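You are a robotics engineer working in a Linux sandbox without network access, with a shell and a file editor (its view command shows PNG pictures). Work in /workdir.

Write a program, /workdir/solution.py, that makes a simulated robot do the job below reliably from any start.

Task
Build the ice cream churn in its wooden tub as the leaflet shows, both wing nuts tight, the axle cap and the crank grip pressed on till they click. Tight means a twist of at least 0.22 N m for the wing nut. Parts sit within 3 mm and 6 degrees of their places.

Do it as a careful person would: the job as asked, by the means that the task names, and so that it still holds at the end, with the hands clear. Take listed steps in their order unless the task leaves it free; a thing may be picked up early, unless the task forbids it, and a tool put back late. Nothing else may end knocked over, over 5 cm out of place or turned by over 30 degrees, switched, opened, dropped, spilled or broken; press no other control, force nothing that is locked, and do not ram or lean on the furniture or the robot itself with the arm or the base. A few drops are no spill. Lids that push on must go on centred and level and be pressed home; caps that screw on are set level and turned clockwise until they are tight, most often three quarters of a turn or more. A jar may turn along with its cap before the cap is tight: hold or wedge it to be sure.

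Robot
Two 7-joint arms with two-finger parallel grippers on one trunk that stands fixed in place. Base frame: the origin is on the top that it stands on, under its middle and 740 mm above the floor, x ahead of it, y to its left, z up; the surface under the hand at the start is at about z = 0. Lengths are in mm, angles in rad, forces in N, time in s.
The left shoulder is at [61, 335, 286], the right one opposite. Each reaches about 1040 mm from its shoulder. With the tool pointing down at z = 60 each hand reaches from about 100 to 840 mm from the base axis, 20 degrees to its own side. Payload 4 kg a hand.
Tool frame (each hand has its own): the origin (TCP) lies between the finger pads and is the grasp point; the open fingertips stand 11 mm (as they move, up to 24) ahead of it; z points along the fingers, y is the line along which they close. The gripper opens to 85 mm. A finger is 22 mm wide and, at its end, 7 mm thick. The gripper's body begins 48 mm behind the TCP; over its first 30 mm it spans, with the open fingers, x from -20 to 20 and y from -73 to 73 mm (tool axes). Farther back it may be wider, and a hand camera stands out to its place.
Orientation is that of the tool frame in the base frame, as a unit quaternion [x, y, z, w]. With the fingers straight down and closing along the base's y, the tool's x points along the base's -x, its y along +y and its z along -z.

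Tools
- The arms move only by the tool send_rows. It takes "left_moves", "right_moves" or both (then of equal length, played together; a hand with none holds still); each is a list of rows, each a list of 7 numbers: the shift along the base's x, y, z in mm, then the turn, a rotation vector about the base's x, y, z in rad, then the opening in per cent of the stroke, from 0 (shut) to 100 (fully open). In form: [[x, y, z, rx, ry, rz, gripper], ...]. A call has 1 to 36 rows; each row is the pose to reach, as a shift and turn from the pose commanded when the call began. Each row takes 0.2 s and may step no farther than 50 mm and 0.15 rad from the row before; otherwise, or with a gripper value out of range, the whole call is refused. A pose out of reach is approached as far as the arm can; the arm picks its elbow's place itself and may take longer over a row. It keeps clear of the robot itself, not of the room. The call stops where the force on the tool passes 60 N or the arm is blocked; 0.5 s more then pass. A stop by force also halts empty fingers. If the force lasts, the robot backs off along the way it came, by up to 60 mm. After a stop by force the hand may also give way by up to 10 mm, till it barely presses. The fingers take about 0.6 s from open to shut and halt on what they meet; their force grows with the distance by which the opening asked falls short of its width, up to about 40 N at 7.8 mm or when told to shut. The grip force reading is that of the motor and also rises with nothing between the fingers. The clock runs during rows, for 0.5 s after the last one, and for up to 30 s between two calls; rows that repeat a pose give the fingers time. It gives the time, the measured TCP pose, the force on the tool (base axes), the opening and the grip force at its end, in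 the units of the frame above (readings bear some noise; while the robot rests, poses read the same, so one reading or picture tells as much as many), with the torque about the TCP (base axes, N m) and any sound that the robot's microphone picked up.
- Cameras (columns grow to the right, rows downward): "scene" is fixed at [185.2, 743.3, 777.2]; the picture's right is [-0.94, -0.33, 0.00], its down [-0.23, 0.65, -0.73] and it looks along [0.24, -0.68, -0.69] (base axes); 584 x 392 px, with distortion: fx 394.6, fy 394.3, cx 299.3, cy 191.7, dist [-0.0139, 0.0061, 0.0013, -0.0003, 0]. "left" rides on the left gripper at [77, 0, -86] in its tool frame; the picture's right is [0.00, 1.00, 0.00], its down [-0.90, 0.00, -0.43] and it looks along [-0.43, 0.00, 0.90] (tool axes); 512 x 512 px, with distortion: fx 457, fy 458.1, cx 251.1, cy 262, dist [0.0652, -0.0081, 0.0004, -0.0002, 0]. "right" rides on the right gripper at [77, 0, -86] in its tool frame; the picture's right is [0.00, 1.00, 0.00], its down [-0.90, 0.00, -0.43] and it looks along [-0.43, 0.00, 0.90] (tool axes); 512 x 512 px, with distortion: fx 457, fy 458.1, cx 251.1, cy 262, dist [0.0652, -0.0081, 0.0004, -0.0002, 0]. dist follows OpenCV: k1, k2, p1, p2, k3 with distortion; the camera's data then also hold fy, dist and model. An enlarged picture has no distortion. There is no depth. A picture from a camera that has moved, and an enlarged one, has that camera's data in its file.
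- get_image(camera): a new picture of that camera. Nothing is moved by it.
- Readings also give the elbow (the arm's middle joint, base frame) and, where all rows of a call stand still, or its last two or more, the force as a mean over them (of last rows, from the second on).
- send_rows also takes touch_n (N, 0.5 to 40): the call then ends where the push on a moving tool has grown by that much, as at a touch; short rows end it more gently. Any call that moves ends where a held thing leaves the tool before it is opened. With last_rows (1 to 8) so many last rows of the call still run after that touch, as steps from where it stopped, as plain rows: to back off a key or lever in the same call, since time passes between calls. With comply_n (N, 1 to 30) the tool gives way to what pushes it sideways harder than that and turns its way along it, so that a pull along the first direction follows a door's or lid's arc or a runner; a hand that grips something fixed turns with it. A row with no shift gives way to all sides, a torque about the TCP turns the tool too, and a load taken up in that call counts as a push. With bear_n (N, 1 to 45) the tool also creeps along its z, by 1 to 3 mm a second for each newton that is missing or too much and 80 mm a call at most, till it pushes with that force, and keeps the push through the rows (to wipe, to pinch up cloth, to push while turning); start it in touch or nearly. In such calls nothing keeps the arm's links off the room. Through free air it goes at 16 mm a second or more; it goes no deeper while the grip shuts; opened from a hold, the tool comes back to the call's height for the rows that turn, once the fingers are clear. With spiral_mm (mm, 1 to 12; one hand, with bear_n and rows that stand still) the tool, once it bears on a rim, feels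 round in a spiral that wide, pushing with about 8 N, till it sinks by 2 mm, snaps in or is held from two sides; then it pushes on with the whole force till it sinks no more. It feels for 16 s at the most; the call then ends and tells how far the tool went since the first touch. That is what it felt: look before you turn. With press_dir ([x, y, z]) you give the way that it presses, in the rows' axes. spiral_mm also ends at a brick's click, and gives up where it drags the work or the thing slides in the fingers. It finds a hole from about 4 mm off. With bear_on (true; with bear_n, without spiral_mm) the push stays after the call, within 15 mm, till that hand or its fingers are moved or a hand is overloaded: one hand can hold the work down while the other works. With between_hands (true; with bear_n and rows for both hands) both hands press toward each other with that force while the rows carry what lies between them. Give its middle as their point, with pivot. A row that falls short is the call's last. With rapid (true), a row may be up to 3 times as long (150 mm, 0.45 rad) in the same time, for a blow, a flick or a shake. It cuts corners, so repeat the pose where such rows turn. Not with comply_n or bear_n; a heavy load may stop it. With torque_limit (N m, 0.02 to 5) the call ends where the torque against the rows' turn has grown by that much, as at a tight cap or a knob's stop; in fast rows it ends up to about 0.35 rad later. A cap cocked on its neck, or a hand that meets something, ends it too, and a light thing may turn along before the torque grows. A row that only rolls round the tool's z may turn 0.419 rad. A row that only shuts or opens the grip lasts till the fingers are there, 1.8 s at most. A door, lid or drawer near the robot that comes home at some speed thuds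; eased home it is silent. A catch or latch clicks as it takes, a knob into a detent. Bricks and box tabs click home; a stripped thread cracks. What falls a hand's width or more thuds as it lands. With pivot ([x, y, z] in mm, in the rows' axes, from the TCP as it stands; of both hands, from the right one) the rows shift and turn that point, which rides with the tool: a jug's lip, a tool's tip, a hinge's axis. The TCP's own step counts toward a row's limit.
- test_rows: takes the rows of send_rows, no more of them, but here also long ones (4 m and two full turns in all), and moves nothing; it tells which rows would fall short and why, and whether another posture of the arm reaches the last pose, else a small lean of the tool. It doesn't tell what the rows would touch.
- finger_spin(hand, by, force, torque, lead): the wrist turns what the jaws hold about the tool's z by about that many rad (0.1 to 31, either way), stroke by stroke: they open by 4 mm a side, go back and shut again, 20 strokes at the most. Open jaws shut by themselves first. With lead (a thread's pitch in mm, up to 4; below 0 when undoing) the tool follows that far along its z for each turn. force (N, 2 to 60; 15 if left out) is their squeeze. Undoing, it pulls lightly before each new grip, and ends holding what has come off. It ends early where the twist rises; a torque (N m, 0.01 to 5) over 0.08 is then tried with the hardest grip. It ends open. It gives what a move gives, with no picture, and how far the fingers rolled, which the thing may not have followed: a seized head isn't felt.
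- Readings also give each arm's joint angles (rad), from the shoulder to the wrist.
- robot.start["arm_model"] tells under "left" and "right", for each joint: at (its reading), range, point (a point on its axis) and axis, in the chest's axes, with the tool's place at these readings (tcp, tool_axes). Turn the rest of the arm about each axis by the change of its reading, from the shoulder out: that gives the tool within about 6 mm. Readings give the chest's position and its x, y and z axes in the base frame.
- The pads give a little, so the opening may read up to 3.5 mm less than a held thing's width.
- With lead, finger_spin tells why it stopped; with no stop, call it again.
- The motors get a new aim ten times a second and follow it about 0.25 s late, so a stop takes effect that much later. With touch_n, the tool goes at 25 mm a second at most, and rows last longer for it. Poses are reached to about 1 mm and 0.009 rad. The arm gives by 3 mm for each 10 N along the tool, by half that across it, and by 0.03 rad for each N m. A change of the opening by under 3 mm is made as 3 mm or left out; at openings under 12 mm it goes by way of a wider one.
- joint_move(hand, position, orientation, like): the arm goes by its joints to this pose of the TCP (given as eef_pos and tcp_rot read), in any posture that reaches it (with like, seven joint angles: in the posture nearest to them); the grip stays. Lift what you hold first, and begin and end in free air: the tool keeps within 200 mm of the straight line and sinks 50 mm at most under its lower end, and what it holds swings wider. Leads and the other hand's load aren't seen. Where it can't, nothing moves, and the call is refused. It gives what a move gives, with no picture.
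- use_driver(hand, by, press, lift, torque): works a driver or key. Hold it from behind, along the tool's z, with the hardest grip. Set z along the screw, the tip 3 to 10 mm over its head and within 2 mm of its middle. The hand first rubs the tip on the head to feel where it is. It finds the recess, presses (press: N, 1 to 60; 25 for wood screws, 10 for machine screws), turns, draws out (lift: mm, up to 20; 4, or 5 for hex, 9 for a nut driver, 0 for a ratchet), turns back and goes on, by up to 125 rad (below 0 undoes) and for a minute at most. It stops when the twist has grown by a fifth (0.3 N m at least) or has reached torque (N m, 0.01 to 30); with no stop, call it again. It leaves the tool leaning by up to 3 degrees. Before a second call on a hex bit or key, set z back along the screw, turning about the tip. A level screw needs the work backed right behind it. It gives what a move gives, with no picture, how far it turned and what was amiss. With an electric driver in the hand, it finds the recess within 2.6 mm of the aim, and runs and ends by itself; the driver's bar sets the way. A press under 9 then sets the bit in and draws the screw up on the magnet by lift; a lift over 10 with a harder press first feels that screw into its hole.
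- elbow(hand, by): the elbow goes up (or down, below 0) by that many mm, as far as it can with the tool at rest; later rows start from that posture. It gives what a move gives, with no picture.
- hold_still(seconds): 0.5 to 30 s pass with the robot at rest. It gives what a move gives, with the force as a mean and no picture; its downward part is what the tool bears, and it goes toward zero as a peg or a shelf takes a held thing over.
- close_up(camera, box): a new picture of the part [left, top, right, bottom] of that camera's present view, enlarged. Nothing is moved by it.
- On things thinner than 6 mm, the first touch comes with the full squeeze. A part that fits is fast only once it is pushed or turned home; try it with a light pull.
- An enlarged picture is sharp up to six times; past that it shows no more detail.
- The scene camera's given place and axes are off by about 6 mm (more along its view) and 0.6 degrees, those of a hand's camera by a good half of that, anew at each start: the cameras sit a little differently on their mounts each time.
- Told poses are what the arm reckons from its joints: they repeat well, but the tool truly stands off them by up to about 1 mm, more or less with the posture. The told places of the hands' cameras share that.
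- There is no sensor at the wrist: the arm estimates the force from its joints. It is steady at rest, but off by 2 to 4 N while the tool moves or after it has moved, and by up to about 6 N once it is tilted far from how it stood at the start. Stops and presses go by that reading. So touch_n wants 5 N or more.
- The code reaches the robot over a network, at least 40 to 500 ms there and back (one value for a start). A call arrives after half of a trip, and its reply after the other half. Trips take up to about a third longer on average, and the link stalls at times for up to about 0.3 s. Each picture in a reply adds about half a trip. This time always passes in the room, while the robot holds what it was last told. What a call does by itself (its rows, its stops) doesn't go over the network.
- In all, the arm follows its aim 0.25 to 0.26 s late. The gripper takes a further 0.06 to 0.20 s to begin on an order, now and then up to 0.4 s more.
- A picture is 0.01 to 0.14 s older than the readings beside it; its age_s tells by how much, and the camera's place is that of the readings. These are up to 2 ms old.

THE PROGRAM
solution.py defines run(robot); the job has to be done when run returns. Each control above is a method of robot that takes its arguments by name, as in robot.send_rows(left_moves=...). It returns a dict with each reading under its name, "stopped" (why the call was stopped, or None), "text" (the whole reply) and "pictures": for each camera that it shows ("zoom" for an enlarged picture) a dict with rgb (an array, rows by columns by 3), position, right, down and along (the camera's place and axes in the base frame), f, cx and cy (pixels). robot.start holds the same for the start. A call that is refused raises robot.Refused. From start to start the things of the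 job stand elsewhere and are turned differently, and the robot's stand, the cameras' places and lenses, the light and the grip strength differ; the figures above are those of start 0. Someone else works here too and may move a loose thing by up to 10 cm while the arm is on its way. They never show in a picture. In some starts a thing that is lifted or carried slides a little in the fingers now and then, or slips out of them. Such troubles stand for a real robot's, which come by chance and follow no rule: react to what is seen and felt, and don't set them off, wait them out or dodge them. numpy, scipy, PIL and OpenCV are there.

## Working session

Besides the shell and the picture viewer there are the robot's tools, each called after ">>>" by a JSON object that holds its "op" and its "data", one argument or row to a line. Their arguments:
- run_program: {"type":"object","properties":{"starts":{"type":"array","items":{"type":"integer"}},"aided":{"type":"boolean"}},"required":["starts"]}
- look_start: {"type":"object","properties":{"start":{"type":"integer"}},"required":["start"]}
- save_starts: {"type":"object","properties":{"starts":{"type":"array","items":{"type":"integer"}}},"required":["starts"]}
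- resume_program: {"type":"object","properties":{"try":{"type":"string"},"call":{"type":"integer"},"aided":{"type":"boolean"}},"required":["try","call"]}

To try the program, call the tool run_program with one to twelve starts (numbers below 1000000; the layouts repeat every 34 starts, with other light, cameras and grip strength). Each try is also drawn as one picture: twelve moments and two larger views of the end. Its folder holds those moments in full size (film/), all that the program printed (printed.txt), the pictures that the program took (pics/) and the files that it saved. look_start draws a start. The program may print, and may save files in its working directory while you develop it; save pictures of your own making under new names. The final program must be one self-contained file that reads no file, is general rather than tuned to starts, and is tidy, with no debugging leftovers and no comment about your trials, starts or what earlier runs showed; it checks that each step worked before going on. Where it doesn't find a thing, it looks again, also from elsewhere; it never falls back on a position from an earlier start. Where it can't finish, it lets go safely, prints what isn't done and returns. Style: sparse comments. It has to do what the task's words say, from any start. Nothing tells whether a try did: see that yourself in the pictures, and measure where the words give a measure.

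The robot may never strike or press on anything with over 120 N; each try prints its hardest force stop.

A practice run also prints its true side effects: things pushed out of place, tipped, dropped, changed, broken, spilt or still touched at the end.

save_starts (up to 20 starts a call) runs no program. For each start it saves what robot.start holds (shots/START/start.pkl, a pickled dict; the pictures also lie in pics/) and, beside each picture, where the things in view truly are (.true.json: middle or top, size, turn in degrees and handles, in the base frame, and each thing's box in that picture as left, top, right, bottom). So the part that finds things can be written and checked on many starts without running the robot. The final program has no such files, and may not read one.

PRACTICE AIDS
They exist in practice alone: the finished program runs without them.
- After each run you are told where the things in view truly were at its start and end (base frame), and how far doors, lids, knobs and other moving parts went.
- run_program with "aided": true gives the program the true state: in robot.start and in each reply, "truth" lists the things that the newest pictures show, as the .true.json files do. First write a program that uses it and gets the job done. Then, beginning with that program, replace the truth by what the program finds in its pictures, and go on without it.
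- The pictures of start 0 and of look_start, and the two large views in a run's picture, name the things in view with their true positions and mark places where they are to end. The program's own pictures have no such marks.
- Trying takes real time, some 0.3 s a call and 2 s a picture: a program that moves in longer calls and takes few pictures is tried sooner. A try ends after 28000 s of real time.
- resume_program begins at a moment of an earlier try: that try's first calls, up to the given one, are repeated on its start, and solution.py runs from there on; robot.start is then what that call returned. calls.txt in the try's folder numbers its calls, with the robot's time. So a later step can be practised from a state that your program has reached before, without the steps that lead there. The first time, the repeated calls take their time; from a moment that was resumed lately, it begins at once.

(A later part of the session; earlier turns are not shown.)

View /workdir/pics/lay0.png

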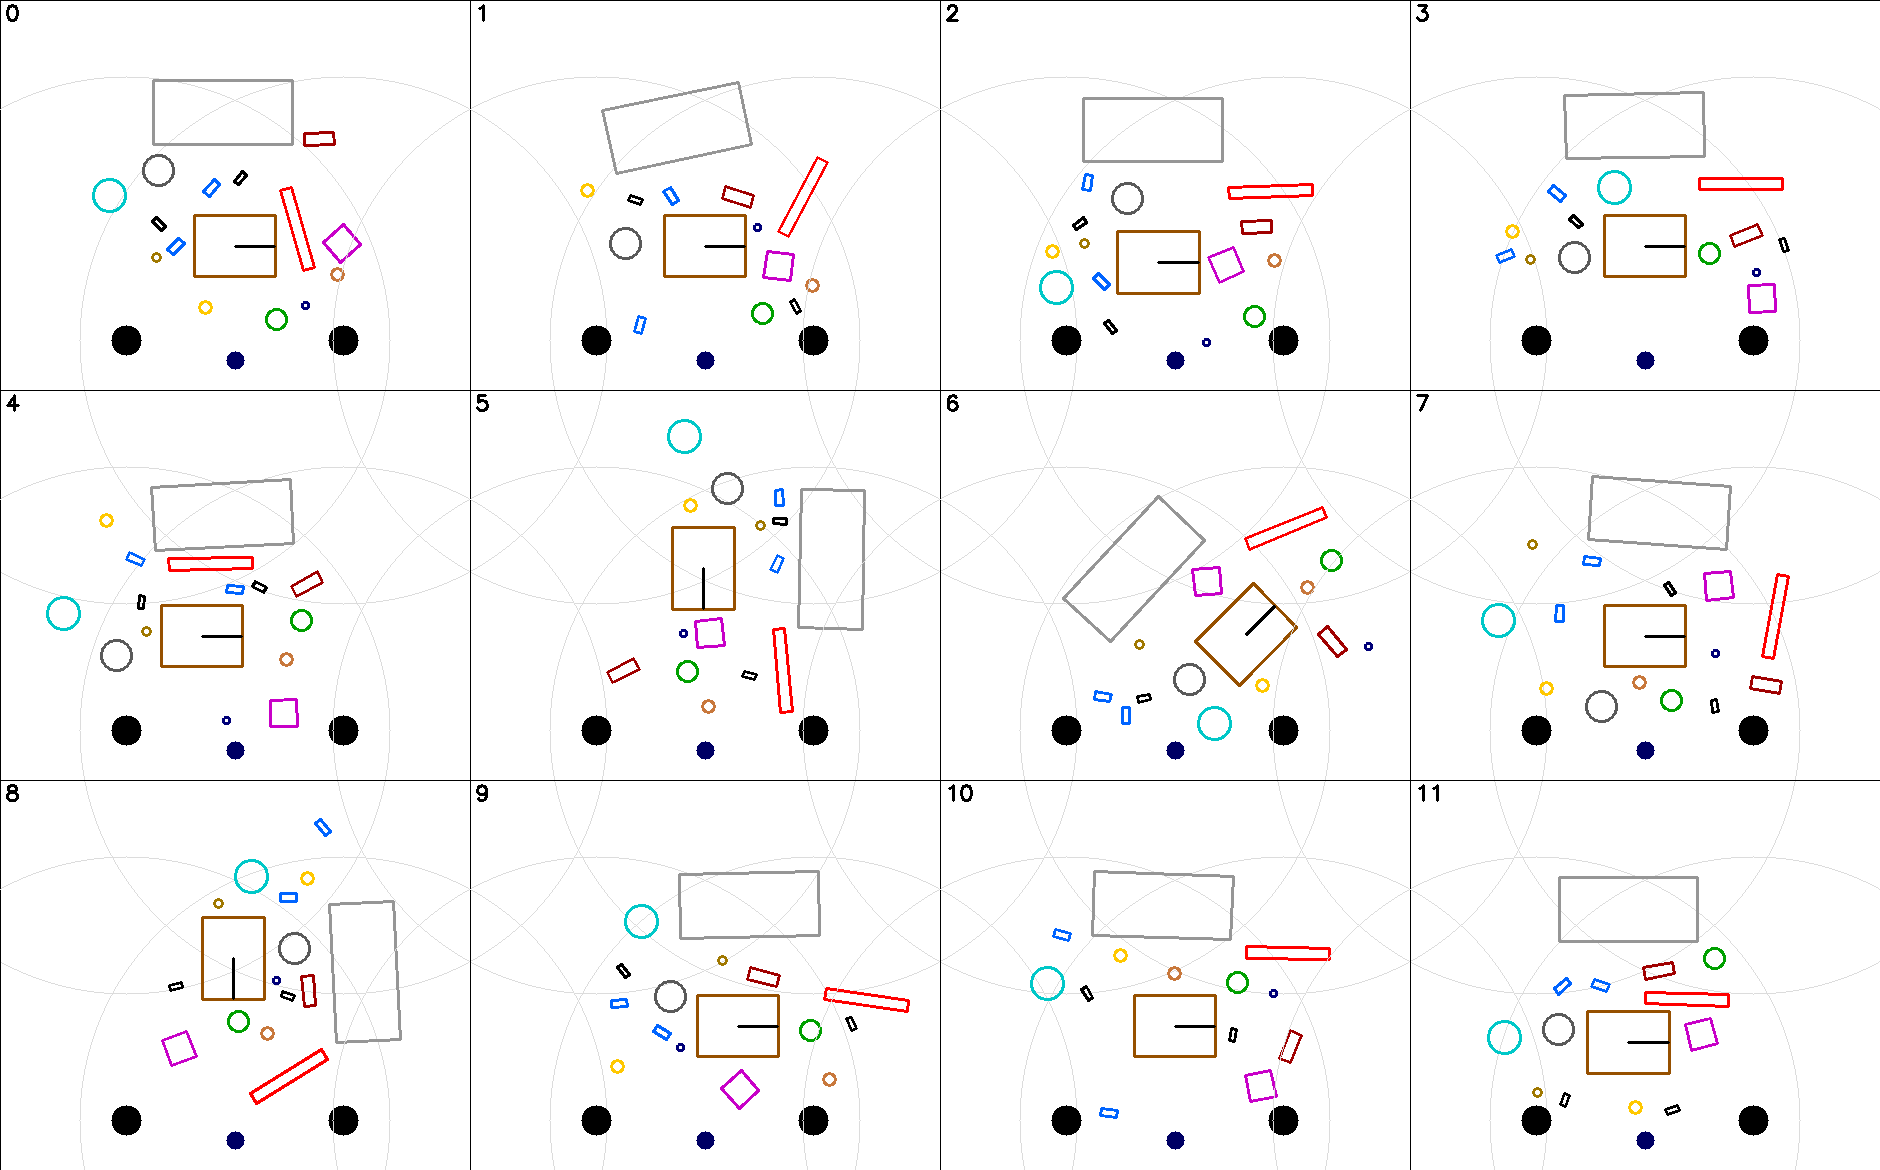

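View /workdir/pics/lay1.png

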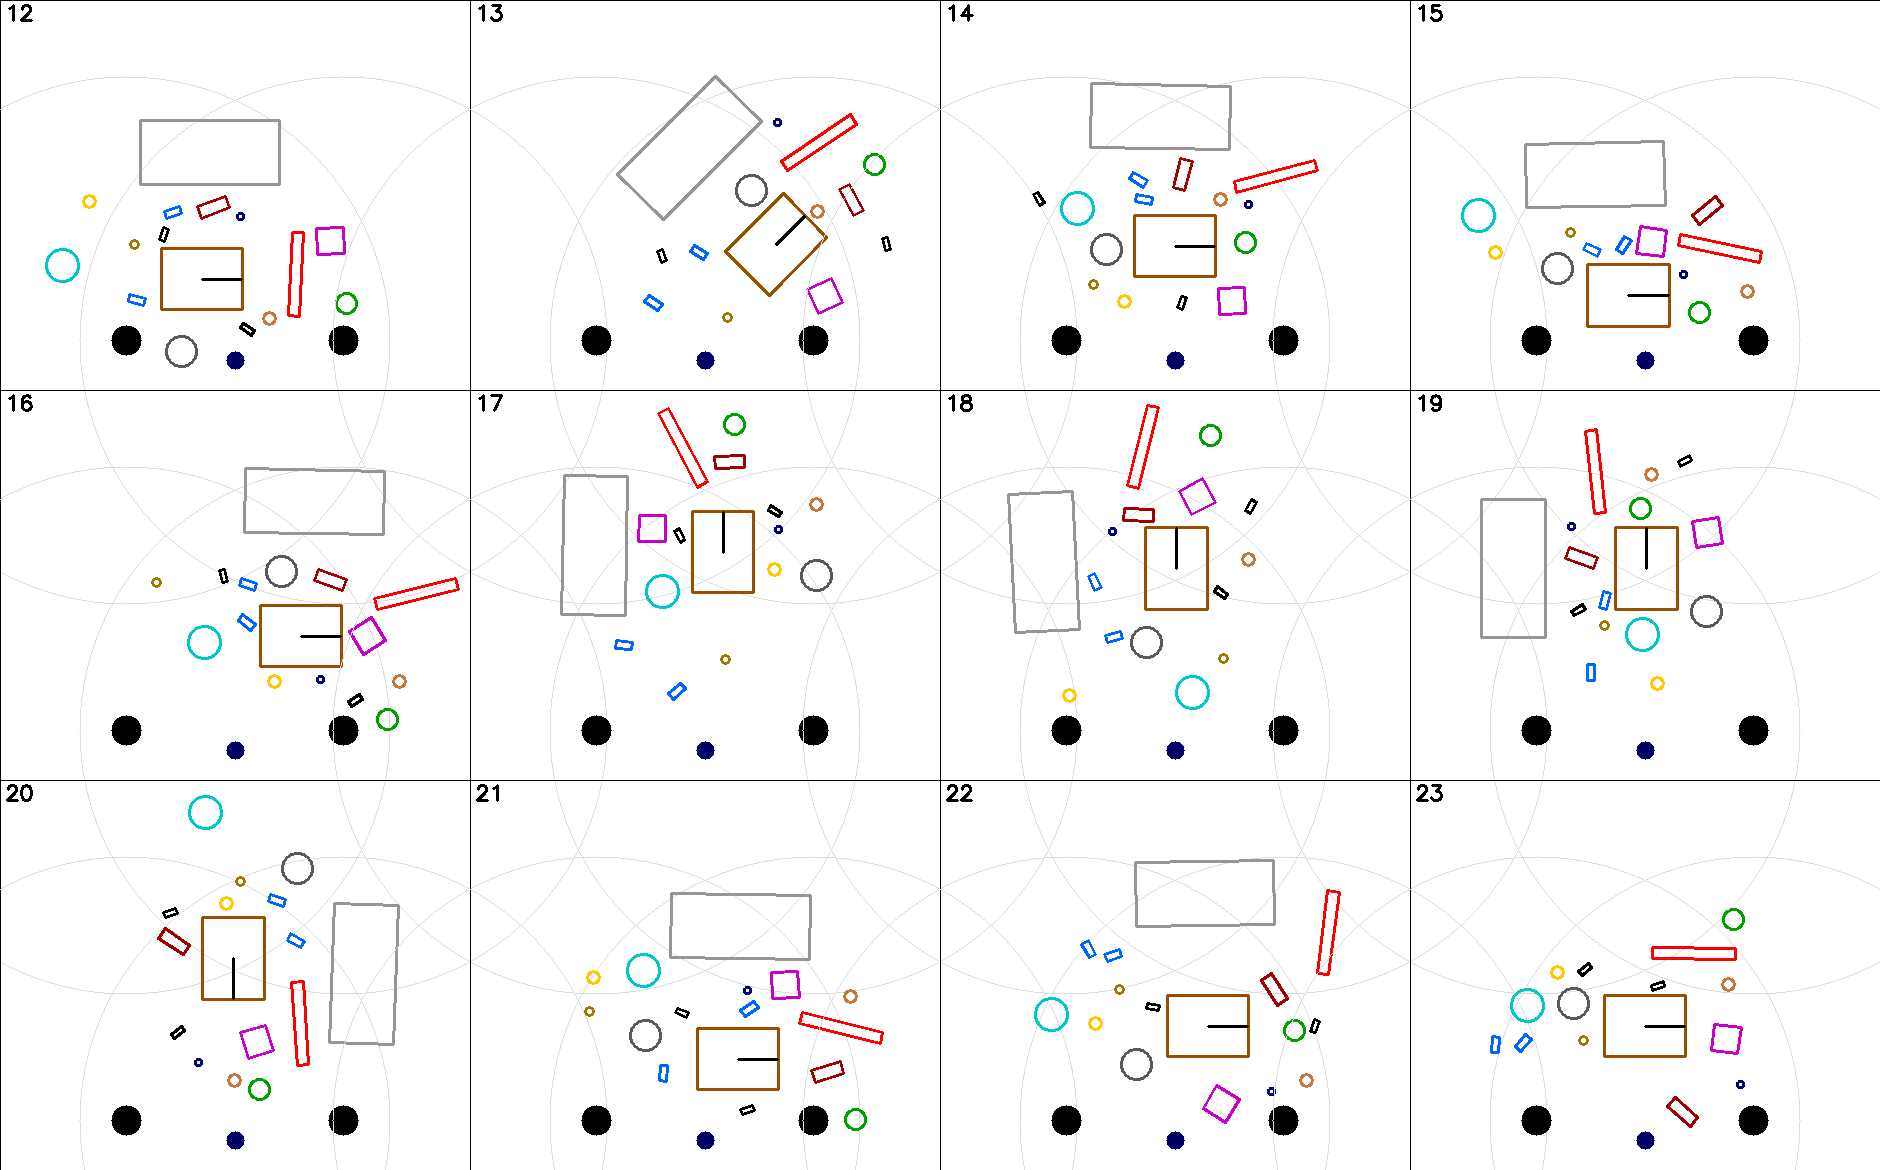

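View /workdir/pics/lay2.png

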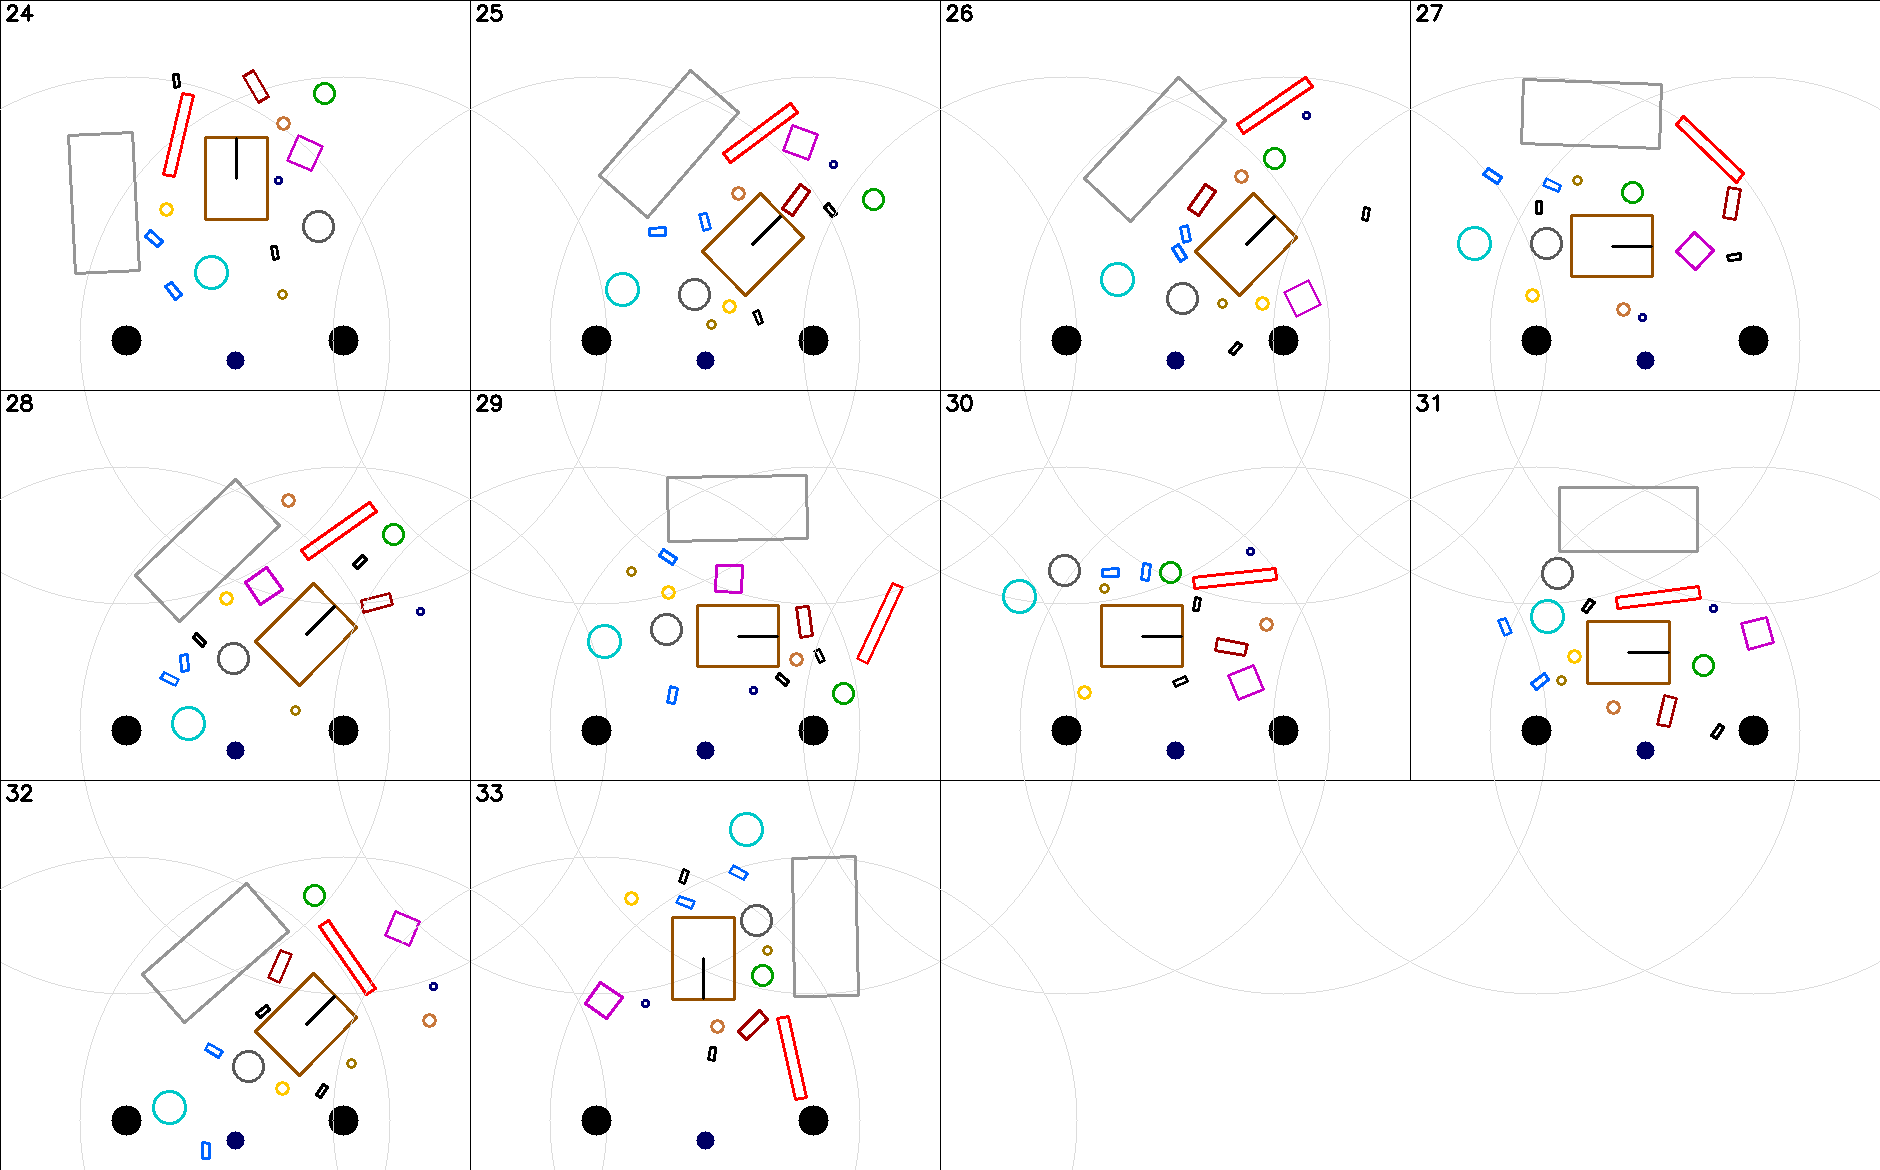

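```bash
cd /workdir; cat > dev/x0.py <<'E'
import numpy as np, time, os, pickle
from scipy.spatial.transform import Rotation as Rot
def goto(robot, st, hand, p, R, grip=100):
    p0=np.array(st[hand+'_eef_pos']); R0=Rot.from_quat(st[hand+'_tcp_rot'])
    d=np.array(p)-p0; rv=(Rot.from_matrix(R)*R0.inv()).as_rotvec()
    n=int(max(np.linalg.norm(d)/40,np.linalg.norm(rv)/0.13))+1
    rows=[list(d*k/n)+list(rv*k/n)+[grip] for k in range(1,n+1)]
    return robot.send_rows(**{hand+'_moves':rows})
E
cat dev/x0.py > solution.py; cat >> solution.py <<'E'
def run(robot):
    print(os.getcwd(), os.listdir('.'), [m for m in dir(robot) if not m.startswith('_')])
    st=robot.start
    R=Rot.from_euler('y',-25,degrees=True).as_matrix()@np.diag([-1.,1,-1])
    t=time.time()
    st=goto(robot,st,'left',[470,36,420],R)
    print(time.time()-t, st['text'], st.keys(), st['pictures'].keys())
    t=time.time()
    r=robot.get_image(camera='left'); print(time.time()-t,r['text'],r.keys())
    for y in (0,100,200):
        for x in (40,180,320):
            t=time.time()
            r=robot.close_up(camera='left',box=[x,y,x+160,y+160]); print(time.time()-t)
    print(r['text'],{k:(v if k!='rgb' else v.shape) for k,v in r['pictures']['zoom'].items()})
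E
```

```text
(no output)
```

>>> {"op": "run_program", "data": {
  "starts": [0],
  "aided": true
}}

```text
start 0: the program ran to its end; ended at 4 s after 11 calls; force stops 0; side effects: none; picture: runs/003_start0/film.png
truly, at the start (base frame, mm): freezer block middle [344.0, 179.0, 66.0], turned -44.0 degrees; freezer block middle [521.0, 70.0, 66.0], turned 139.0 degrees; cream can middle [574.0, 232.0, 64.0], turned 108.0 degrees; churn paddle middle [353.0, -324.0, 86.0], turned 41.0 degrees; clear churn cover middle [497.0, 381.0, 11.0], turned -126.0 degrees; churn bridge middle [397.0, -189.0, 26.0], turned -164.0 degrees; brass bush middle [310.0, 238.0, 9.0], turned 68.0 degrees; small gear middle [160.0, 89.0, 5.0], turned -150.0 degrees; large gear middle [124.0, -125.0, 11.0], turned 83.0 degrees; crank arm middle [670.0, -255.0, 15.0], turned -89.0 degrees; wing nut middle [412.0, 230.0, 9.0], turned -136.0 degrees; wing nut middle [551.0, -16.0, 9.0], turned 139.0 degrees; axle cap middle [165.0, -213.0, 8.0], turned -150.0 degrees; wooden crank grip middle [259.0, -310.0, 12.0], turned -33.0 degrees; churn tub middle [345.0, 0.0, 90.0], turned -90.0 degrees; leaflet middle [749.0, 36.0, 133.0], turned -90.0 degrees
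truly, at the end (base frame, mm): freezer block middle [344.0, 179.0, 66.0], turned -44.0 degrees; freezer block middle [521.0, 70.0, 66.0], turned 139.0 degrees; cream can middle [574.0, 232.0, 64.0], turned 108.0 degrees; churn paddle middle [353.0, -324.0, 86.0], turned 41.0 degrees; clear churn cover middle [497.0, 381.0, 11.0], turned -126.0 degrees; churn bridge middle [397.0, -189.0, 26.0], turned -164.0 degrees; brass bush middle [310.0, 238.0, 9.0], turned 68.0 degrees; small gear middle [160.0, 89.0, 5.0], turned -150.0 degrees; large gear middle [124.0, -125.0, 11.0], turned 83.0 degrees; crank arm middle [670.0, -255.0, 15.0], turned -89.0 degrees; wing nut middle [412.0, 230.0, 9.0], turned -136.0 degrees; wing nut middle [551.0, -16.0, 9.0], turned 139.0 degrees; axle cap middle [165.0, -213.0, 8.0], turned -150.0 degrees; wooden crank grip middle [259.0, -310.0, 12.0], turned -33.0 degrees; churn tub middle [345.0, 0.0, 90.0], turned -90.0 degrees; leaflet middle [749.0, 36.0, 133.0], turned -90.0 degrees
/workdir/runs/003_start0 ['.link', 'solution.py', 'printed.txt', 'pics'] ['Refused', 'start']
0.8825502395629883 time: 1.4
left_eef_pos: [470.4, 35.3, 420.0]
left_tcp_rot: [-0.002, 0.977, 0.001, 0.214]
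left_wrist_force: [0.9, -1.4, -2.6]
left_ft_torque: [0.26, -0.01, -0.07]
left_grip_width: 85.2
left_grip_force: 0.1
left_joint angles: [0.429, 0.265, -0.524, 1.316, 0.487, 1.346, 2.166]
left_elbow: [160.0, 290.9, 693.0]
right_eef_pos: [454.8, -297.8, 286.3]
right_tcp_rot: [0.001, 1.0, 0.0, 0.0]
right_wrist_force: [0.1, -0.1, 0.1]
right_ft_torque: [0.0, 0.01, 0.01]
right_grip_width: 85.2
right_grip_force: 0.1
right_joint angles: [-0.787, 0.686, -1.525, 1.63, 0.688, 1.496, 2.354]
right_elbow: [237.0, -523.1, 615.0]
left joints allow a turn about the tool's z of: [0.873, -5.411]
chest position: [0.1, -0.0, 285.7]
chest axes: [[1.0, 0.0, 0.0], [0.0, 1.0, 0.0], [0.0, 0.0, 1.0]] dict_keys(['stopped', 'text', 'time', 'left_eef_pos', 'left_tcp_rot', 'left_wrist_force', 'left_ft_torque', 'left_grip_width', 'left_grip_force', 'left_joint angles', 'left_elbow', 'right_eef_pos', 'right_tcp_rot', 'right_wrist_force', 'right_ft_torque', 'right_grip_width', 'right_grip_force', 'right_joint angles', 'right_elbow', "left joints allow a turn about the tool's z of", 'chest position', 'chest axes', 'truth', 'pictures']) dict_keys([])
0.6386444568634033 taken dict_keys(['stopped', 'text', 'taken', 'truth', 'pictures'])
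0.5546064376831055
0.5315101146697998
0.4995691776275635
0.48789262771606445
0.5085575580596924
0.4974966049194336
0.5535953044891357
0.505622148513794
0.4979212284088135
3.22 times; it has an f, cx and cy of its own {'position': array([364.5,  34.3, 464.9]), 'right': array([-0.0024,  1.    ,  0.    ]), 'down': array([0.6384, 0.0015, 0.7697]), 'along': array([ 0.7697,  0.0019, -0.6384]), 'f': 1471.1, 'cx': -217.4, 'cy': 198.5, 'age_s': 0.037, 'rgb': (512, 512, 3)}
```

```bash
cd /workdir; ls -la runs/003_start0 runs/003_start0/pics runs/003_start0/film; cat runs/003_start0/calls.txt | cut -c1-300
```

```text
runs/003_start0:
total 768
drwxr-xr-x 4 agent agent   4096 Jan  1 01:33 .
drwxr-xr-x 3 agent agent   4096 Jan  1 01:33 ..
-rw-r--r-- 1 agent agent    191 Jan  1  1970 calls.txt
drwxr-xr-x 2 agent agent   4096 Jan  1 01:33 film
-rw-r--r-- 1 agent agent 756882 Jan  1  1970 film.png
drwxr-xr-x 2 agent agent   4096 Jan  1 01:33 pics
-rw-r--r-- 1 agent agent   1889 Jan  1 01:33 printed.txt
-rw-r--r-- 1 agent agent   1149 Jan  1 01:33 solution.py

runs/003_start0/film:
total 2840
drwxr-xr-x 2 agent agent   4096 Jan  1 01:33 .
drwxr-xr-x 4 agent agent   4096 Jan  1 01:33 ..
-rw-r--r-- 1 agent agent 240957 Jan  1  1970 00_0s.png
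-rw-r--r-- 1 agent agent 240957 Jan  1  1970 01_0s.png
-rw-r--r-- 1 agent agent 240957 Jan  1  1970 02_0s.png
-rw-r--r-- 1 agent agent 240957 Jan  1  1970 03_0s.png
-rw-r--r-- 1 agent agent 240957 Jan  1  1970 04_0s.png
-rw-r--r-- 1 agent agent 240957 Jan  1  1970 05_0s.png
-rw-r--r-- 1 agent agent 241225 Jan  1  1970 06_4s.png
-rw-r--r-- 1 agent agent 241225 Jan  1  1970 07_4s.png
-rw-r--r-- 1 agent agent 241225 Jan  1  1970 08_4s.png
-rw-r--r-- 1 agent agent 241225 Jan  1  1970 09_4s.png
-rw-r--r-- 1 agent agent 241225 Jan  1  1970 10_4s.png
-rw-r--r-- 1 agent agent 241225 Jan  1  1970 11_4s.png

runs/003_start0/pics:
total 5212
drwxr-xr-x 2 agent agent   4096 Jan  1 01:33 .
drwxr-xr-x 4 agent agent   4096 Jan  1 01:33 ..
-rw-r--r-- 1 agent agent    271 Jan  1  1970 000_left.json
-rw-r--r-- 1 agent agent 417934 Jan  1  1970 000_left.png
-rw-r--r-- 1 agent agent    273 Jan  1  1970 000_right.json
-rw-r--r-- 1 agent agent 349315 Jan  1  1970 000_right.png
-rw-r--r-- 1 agent agent    275 Jan  1  1970 000_scene.json
-rw-r--r-- 1 agent agent 286476 Jan  1  1970 000_scene.png
-rw-r--r-- 1 agent agent    264 Jan  1  1970 002_left.json
-rw-r--r-- 1 agent agent 425349 Jan  1  1970 002_left.png
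-rw-r--r-- 1 agent agent    186 Jan  1  1970 003_zoom.json
-rw-r--r-- 1 agent agent 392860 Jan  1  1970 003_zoom.png
-rw-r--r-- 1 agent agent    192 Jan  1  1970 004_zoom.json
-rw-r--r-- 1 agent agent 405601 Jan  1  1970 004_zoom.png
-rw-r--r-- 1 agent agent    190 Jan  1  1970 005_zoom.json
-rw-r--r-- 1 agent agent 399238 Jan  1  1970 005_zoom.png
-rw-r--r-- 1 agent agent    189 Jan  1  1970 006_zoom.json
-rw-r--r-- 1 agent agent 429068 Jan  1  1970 006_zoom.png
-rw-r--r-- 1 agent agent    189 Jan  1  1970 007_zoom.json
-rw-r--r-- 1 agent agent 426981 Jan  1  1970 007_zoom.png
-rw-r--r-- 1 agent agent    189 Jan  1  1970 008_zoom.json
-rw-r--r-- 1 agent agent 424800 Jan  1  1970 008_zoom.png
-rw-r--r-- 1 agent agent    189 Jan  1  1970 009_zoom.json
-rw-r--r-- 1 agent agent 434346 Jan  1  1970 009_zoom.png
-rw-r--r-- 1 agent agent    189 Jan  1  1970 010_zoom.json
-rw-r--r-- 1 agent agent 428545 Jan  1  1970 010_zoom.png
-rw-r--r-- 1 agent agent    190 Jan  1  1970 011_zoom.json
-rw-r--r-- 1 agent agent 426532 Jan  1  1970 011_zoom.png
1 1.4 s send_rows
2 1.6 s get_image
3 1.9 s close_up
4 2.2 s close_up
5 2.5 s close_up
6 2.8 s close_up
7 3.1 s close_up
8 3.4 s close_up
9 3.7 s close_up
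10 4.0 s close_up
11 4.3 s close_up
```

View /workdir/runs/003_start0/pics/002_left.png

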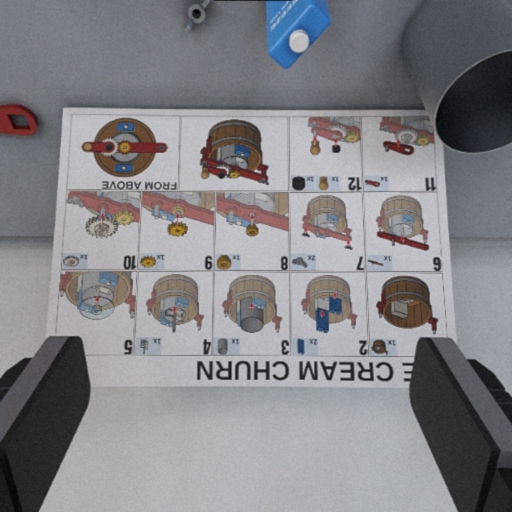

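View /workdir/runs/003_start0/film.png

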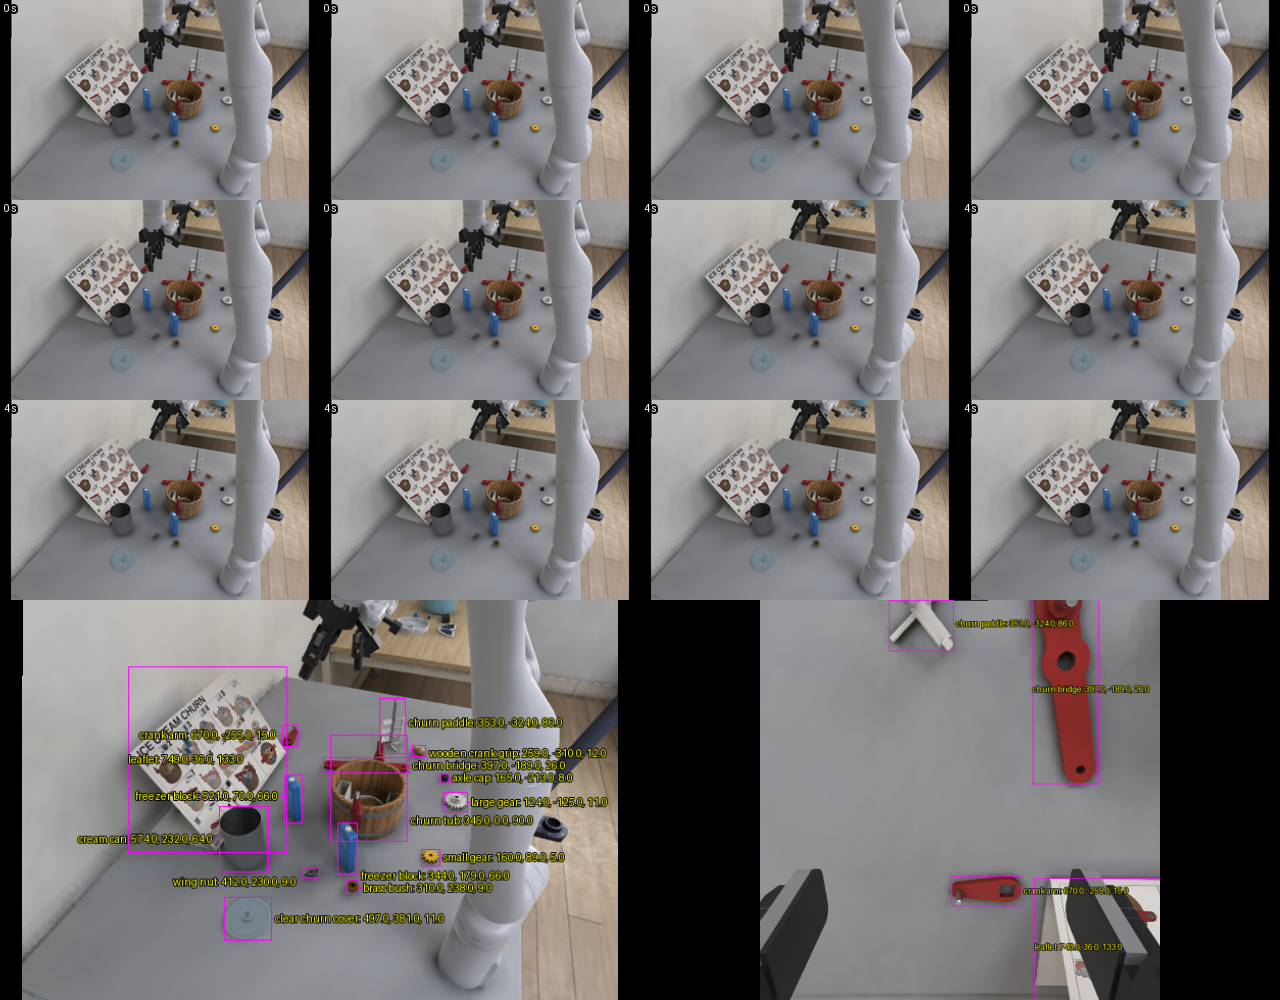

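```bash
cd /workdir; cat dev/x0.py > solution.py; cat >> solution.py <<'E'
from PIL import Image
def run(robot):
    st=robot.start
    R=Rot.from_euler('y',-25,degrees=True).as_matrix()@np.diag([-1.,1,-1])
    st=goto(robot,st,'left',[470,36,420],R)
    cs=[(405,312),(329,312),(251,312),(174,312),(97,312),(402,230),(327,230),(251,230),(177,230),(102,230),(398,153),(326,153),(235,153),(125,153)]
    ims=[]
    for i,(x,y) in enumerate(cs):
        h=43 if i<12 else 55
        r=robot.close_up(camera='left',box=[x-h,y-h,x+h,y+h])
        ims.append(r['pictures']['zoom']['rgb'][::-1,::-1])
    ims+= [ims[0]*0]*4
    for k in range(3):
        Image.fromarray(np.vstack([np.hstack(ims[6*k:6*k+3]),np.hstack(ims[6*k+3:6*k+6])])).save(f'leaf{k}.png')
E
```

```text
(no output)
```

>>> {"op": "run_program", "data": {
  "starts": [0],
  "aided": true
}}

```text
start 0: the program ran to its end; ended at 6 s after 15 calls; force stops 0; side effects: none; picture: runs/004_start0/film.png
truly, at the start (base frame, mm): freezer block middle [344.0, 179.0, 66.0], turned -44.0 degrees; freezer block middle [521.0, 70.0, 66.0], turned 139.0 degrees; cream can middle [574.0, 232.0, 64.0], turned 108.0 degrees; churn paddle middle [353.0, -324.0, 86.0], turned 41.0 degrees; clear churn cover middle [497.0, 381.0, 11.0], turned -126.0 degrees; churn bridge middle [397.0, -189.0, 26.0], turned -164.0 degrees; brass bush middle [310.0, 238.0, 9.0], turned 68.0 degrees; small gear middle [160.0, 89.0, 5.0], turned -150.0 degrees; large gear middle [124.0, -125.0, 11.0], turned 83.0 degrees; crank arm middle [670.0, -255.0, 15.0], turned -89.0 degrees; wing nut middle [412.0, 230.0, 9.0], turned -136.0 degrees; wing nut middle [551.0, -16.0, 9.0], turned 139.0 degrees; axle cap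 middle [165.0, -213.0, 8.0], turned -150.0 degrees; wooden crank grip middle [259.0, -310.0, 12.0], turned -33.0 degrees; churn tub middle [345.0, 0.0, 90.0], turned -90.0 degrees; leaflet middle [749.0, 36.0, 133.0], turned -90.0 degrees
truly, at the end (base frame, mm): freezer block middle [344.0, 179.0, 66.0], turned -44.0 degrees; freezer block middle [521.0, 70.0, 66.0], turned 139.0 degrees; cream can middle [574.0, 232.0, 64.0], turned 108.0 degrees; churn paddle middle [353.0, -324.0, 86.0], turned 41.0 degrees; clear churn cover middle [497.0, 381.0, 11.0], turned -126.0 degrees; churn bridge middle [397.0, -189.0, 26.0], turned -164.0 degrees; brass bush middle [310.0, 238.0, 9.0], turned 68.0 degrees; small gear middle [160.0, 89.0, 5.0], turned -150.0 degrees; large gear middle [124.0, -125.0, 11.0], turned 83.0 degrees; crank arm middle [670.0, -255.0, 15.0], turned -89.0 degrees; wing nut middle [412.0, 230.0, 9.0], turned -136.0 degrees; wing nut middle [551.0, -16.0, 9.0], turned 139.0 degrees; axle cap middle [165.0, -213.0, 8.0], turned -150.0 degrees; wooden crank grip middle [259.0, -310.0, 12.0], turned -33.0 degrees; churn tub middle [345.0, 0.0, 90.0], turned -90.0 degrees; leaflet middle [749.0, 36.0, 133.0], turned -90.0 degrees
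```

View /workdir/runs/004_start0/leaf0.png

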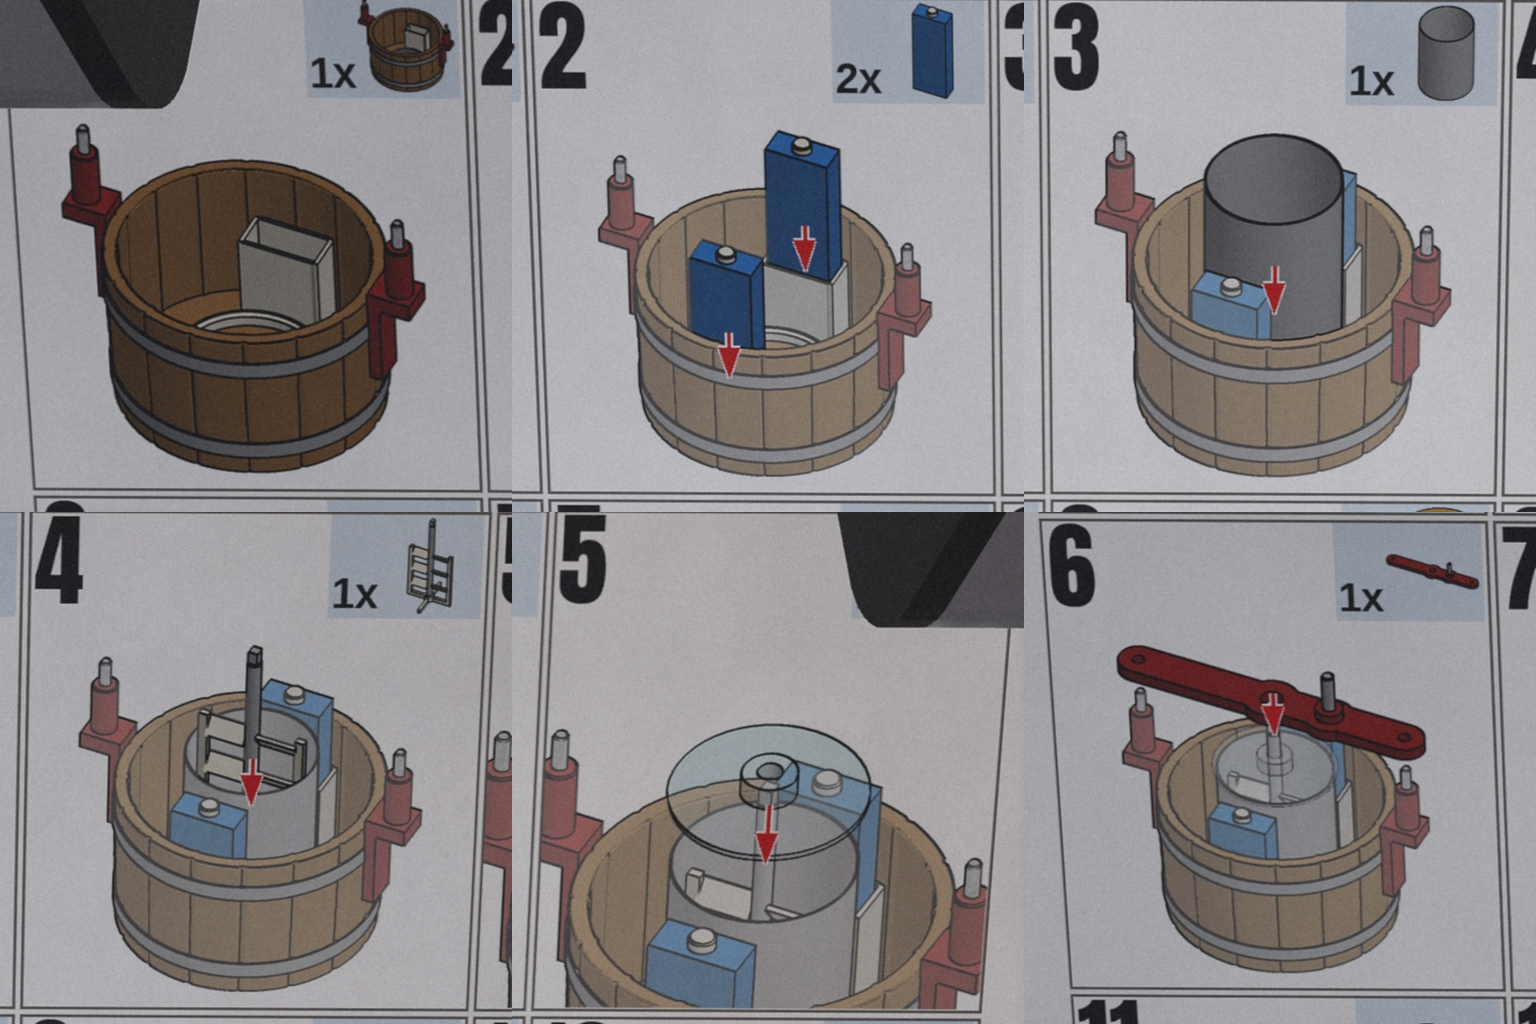

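View /workdir/runs/004_start0/leaf1.png

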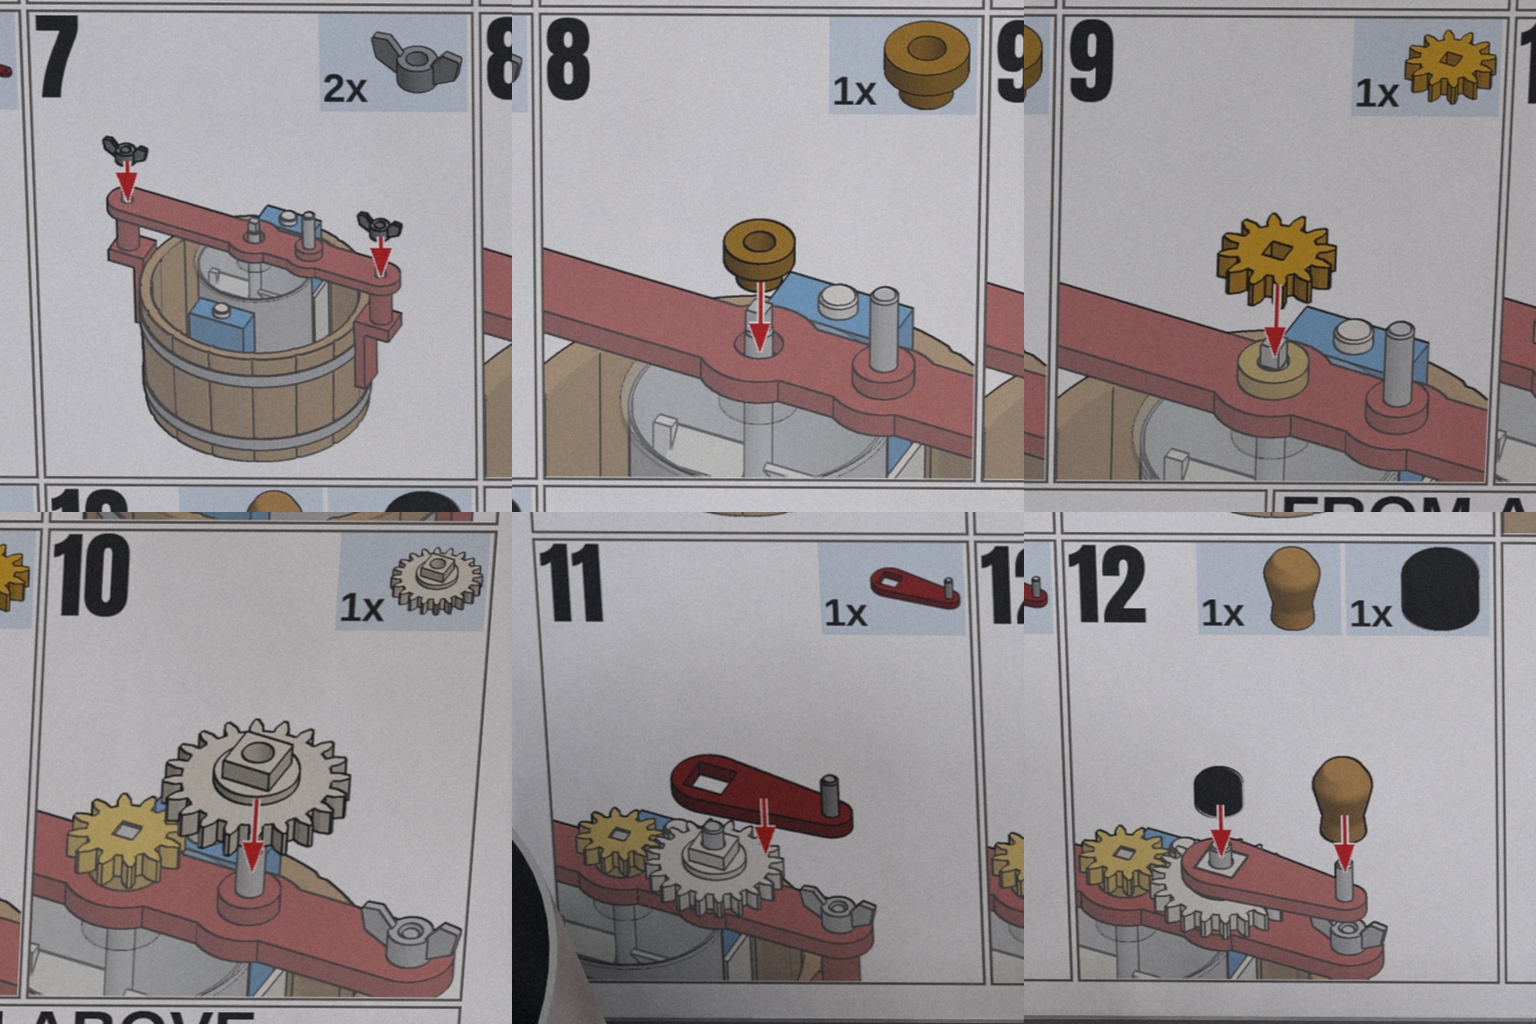

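```bash
cd /workdir; python3 -c "
from PIL import Image
Image.open('runs/004_start0/leaf2.png').crop((0,0,1024,512)).save('pics/leaf2.png')"
```

```text
(no output)
```

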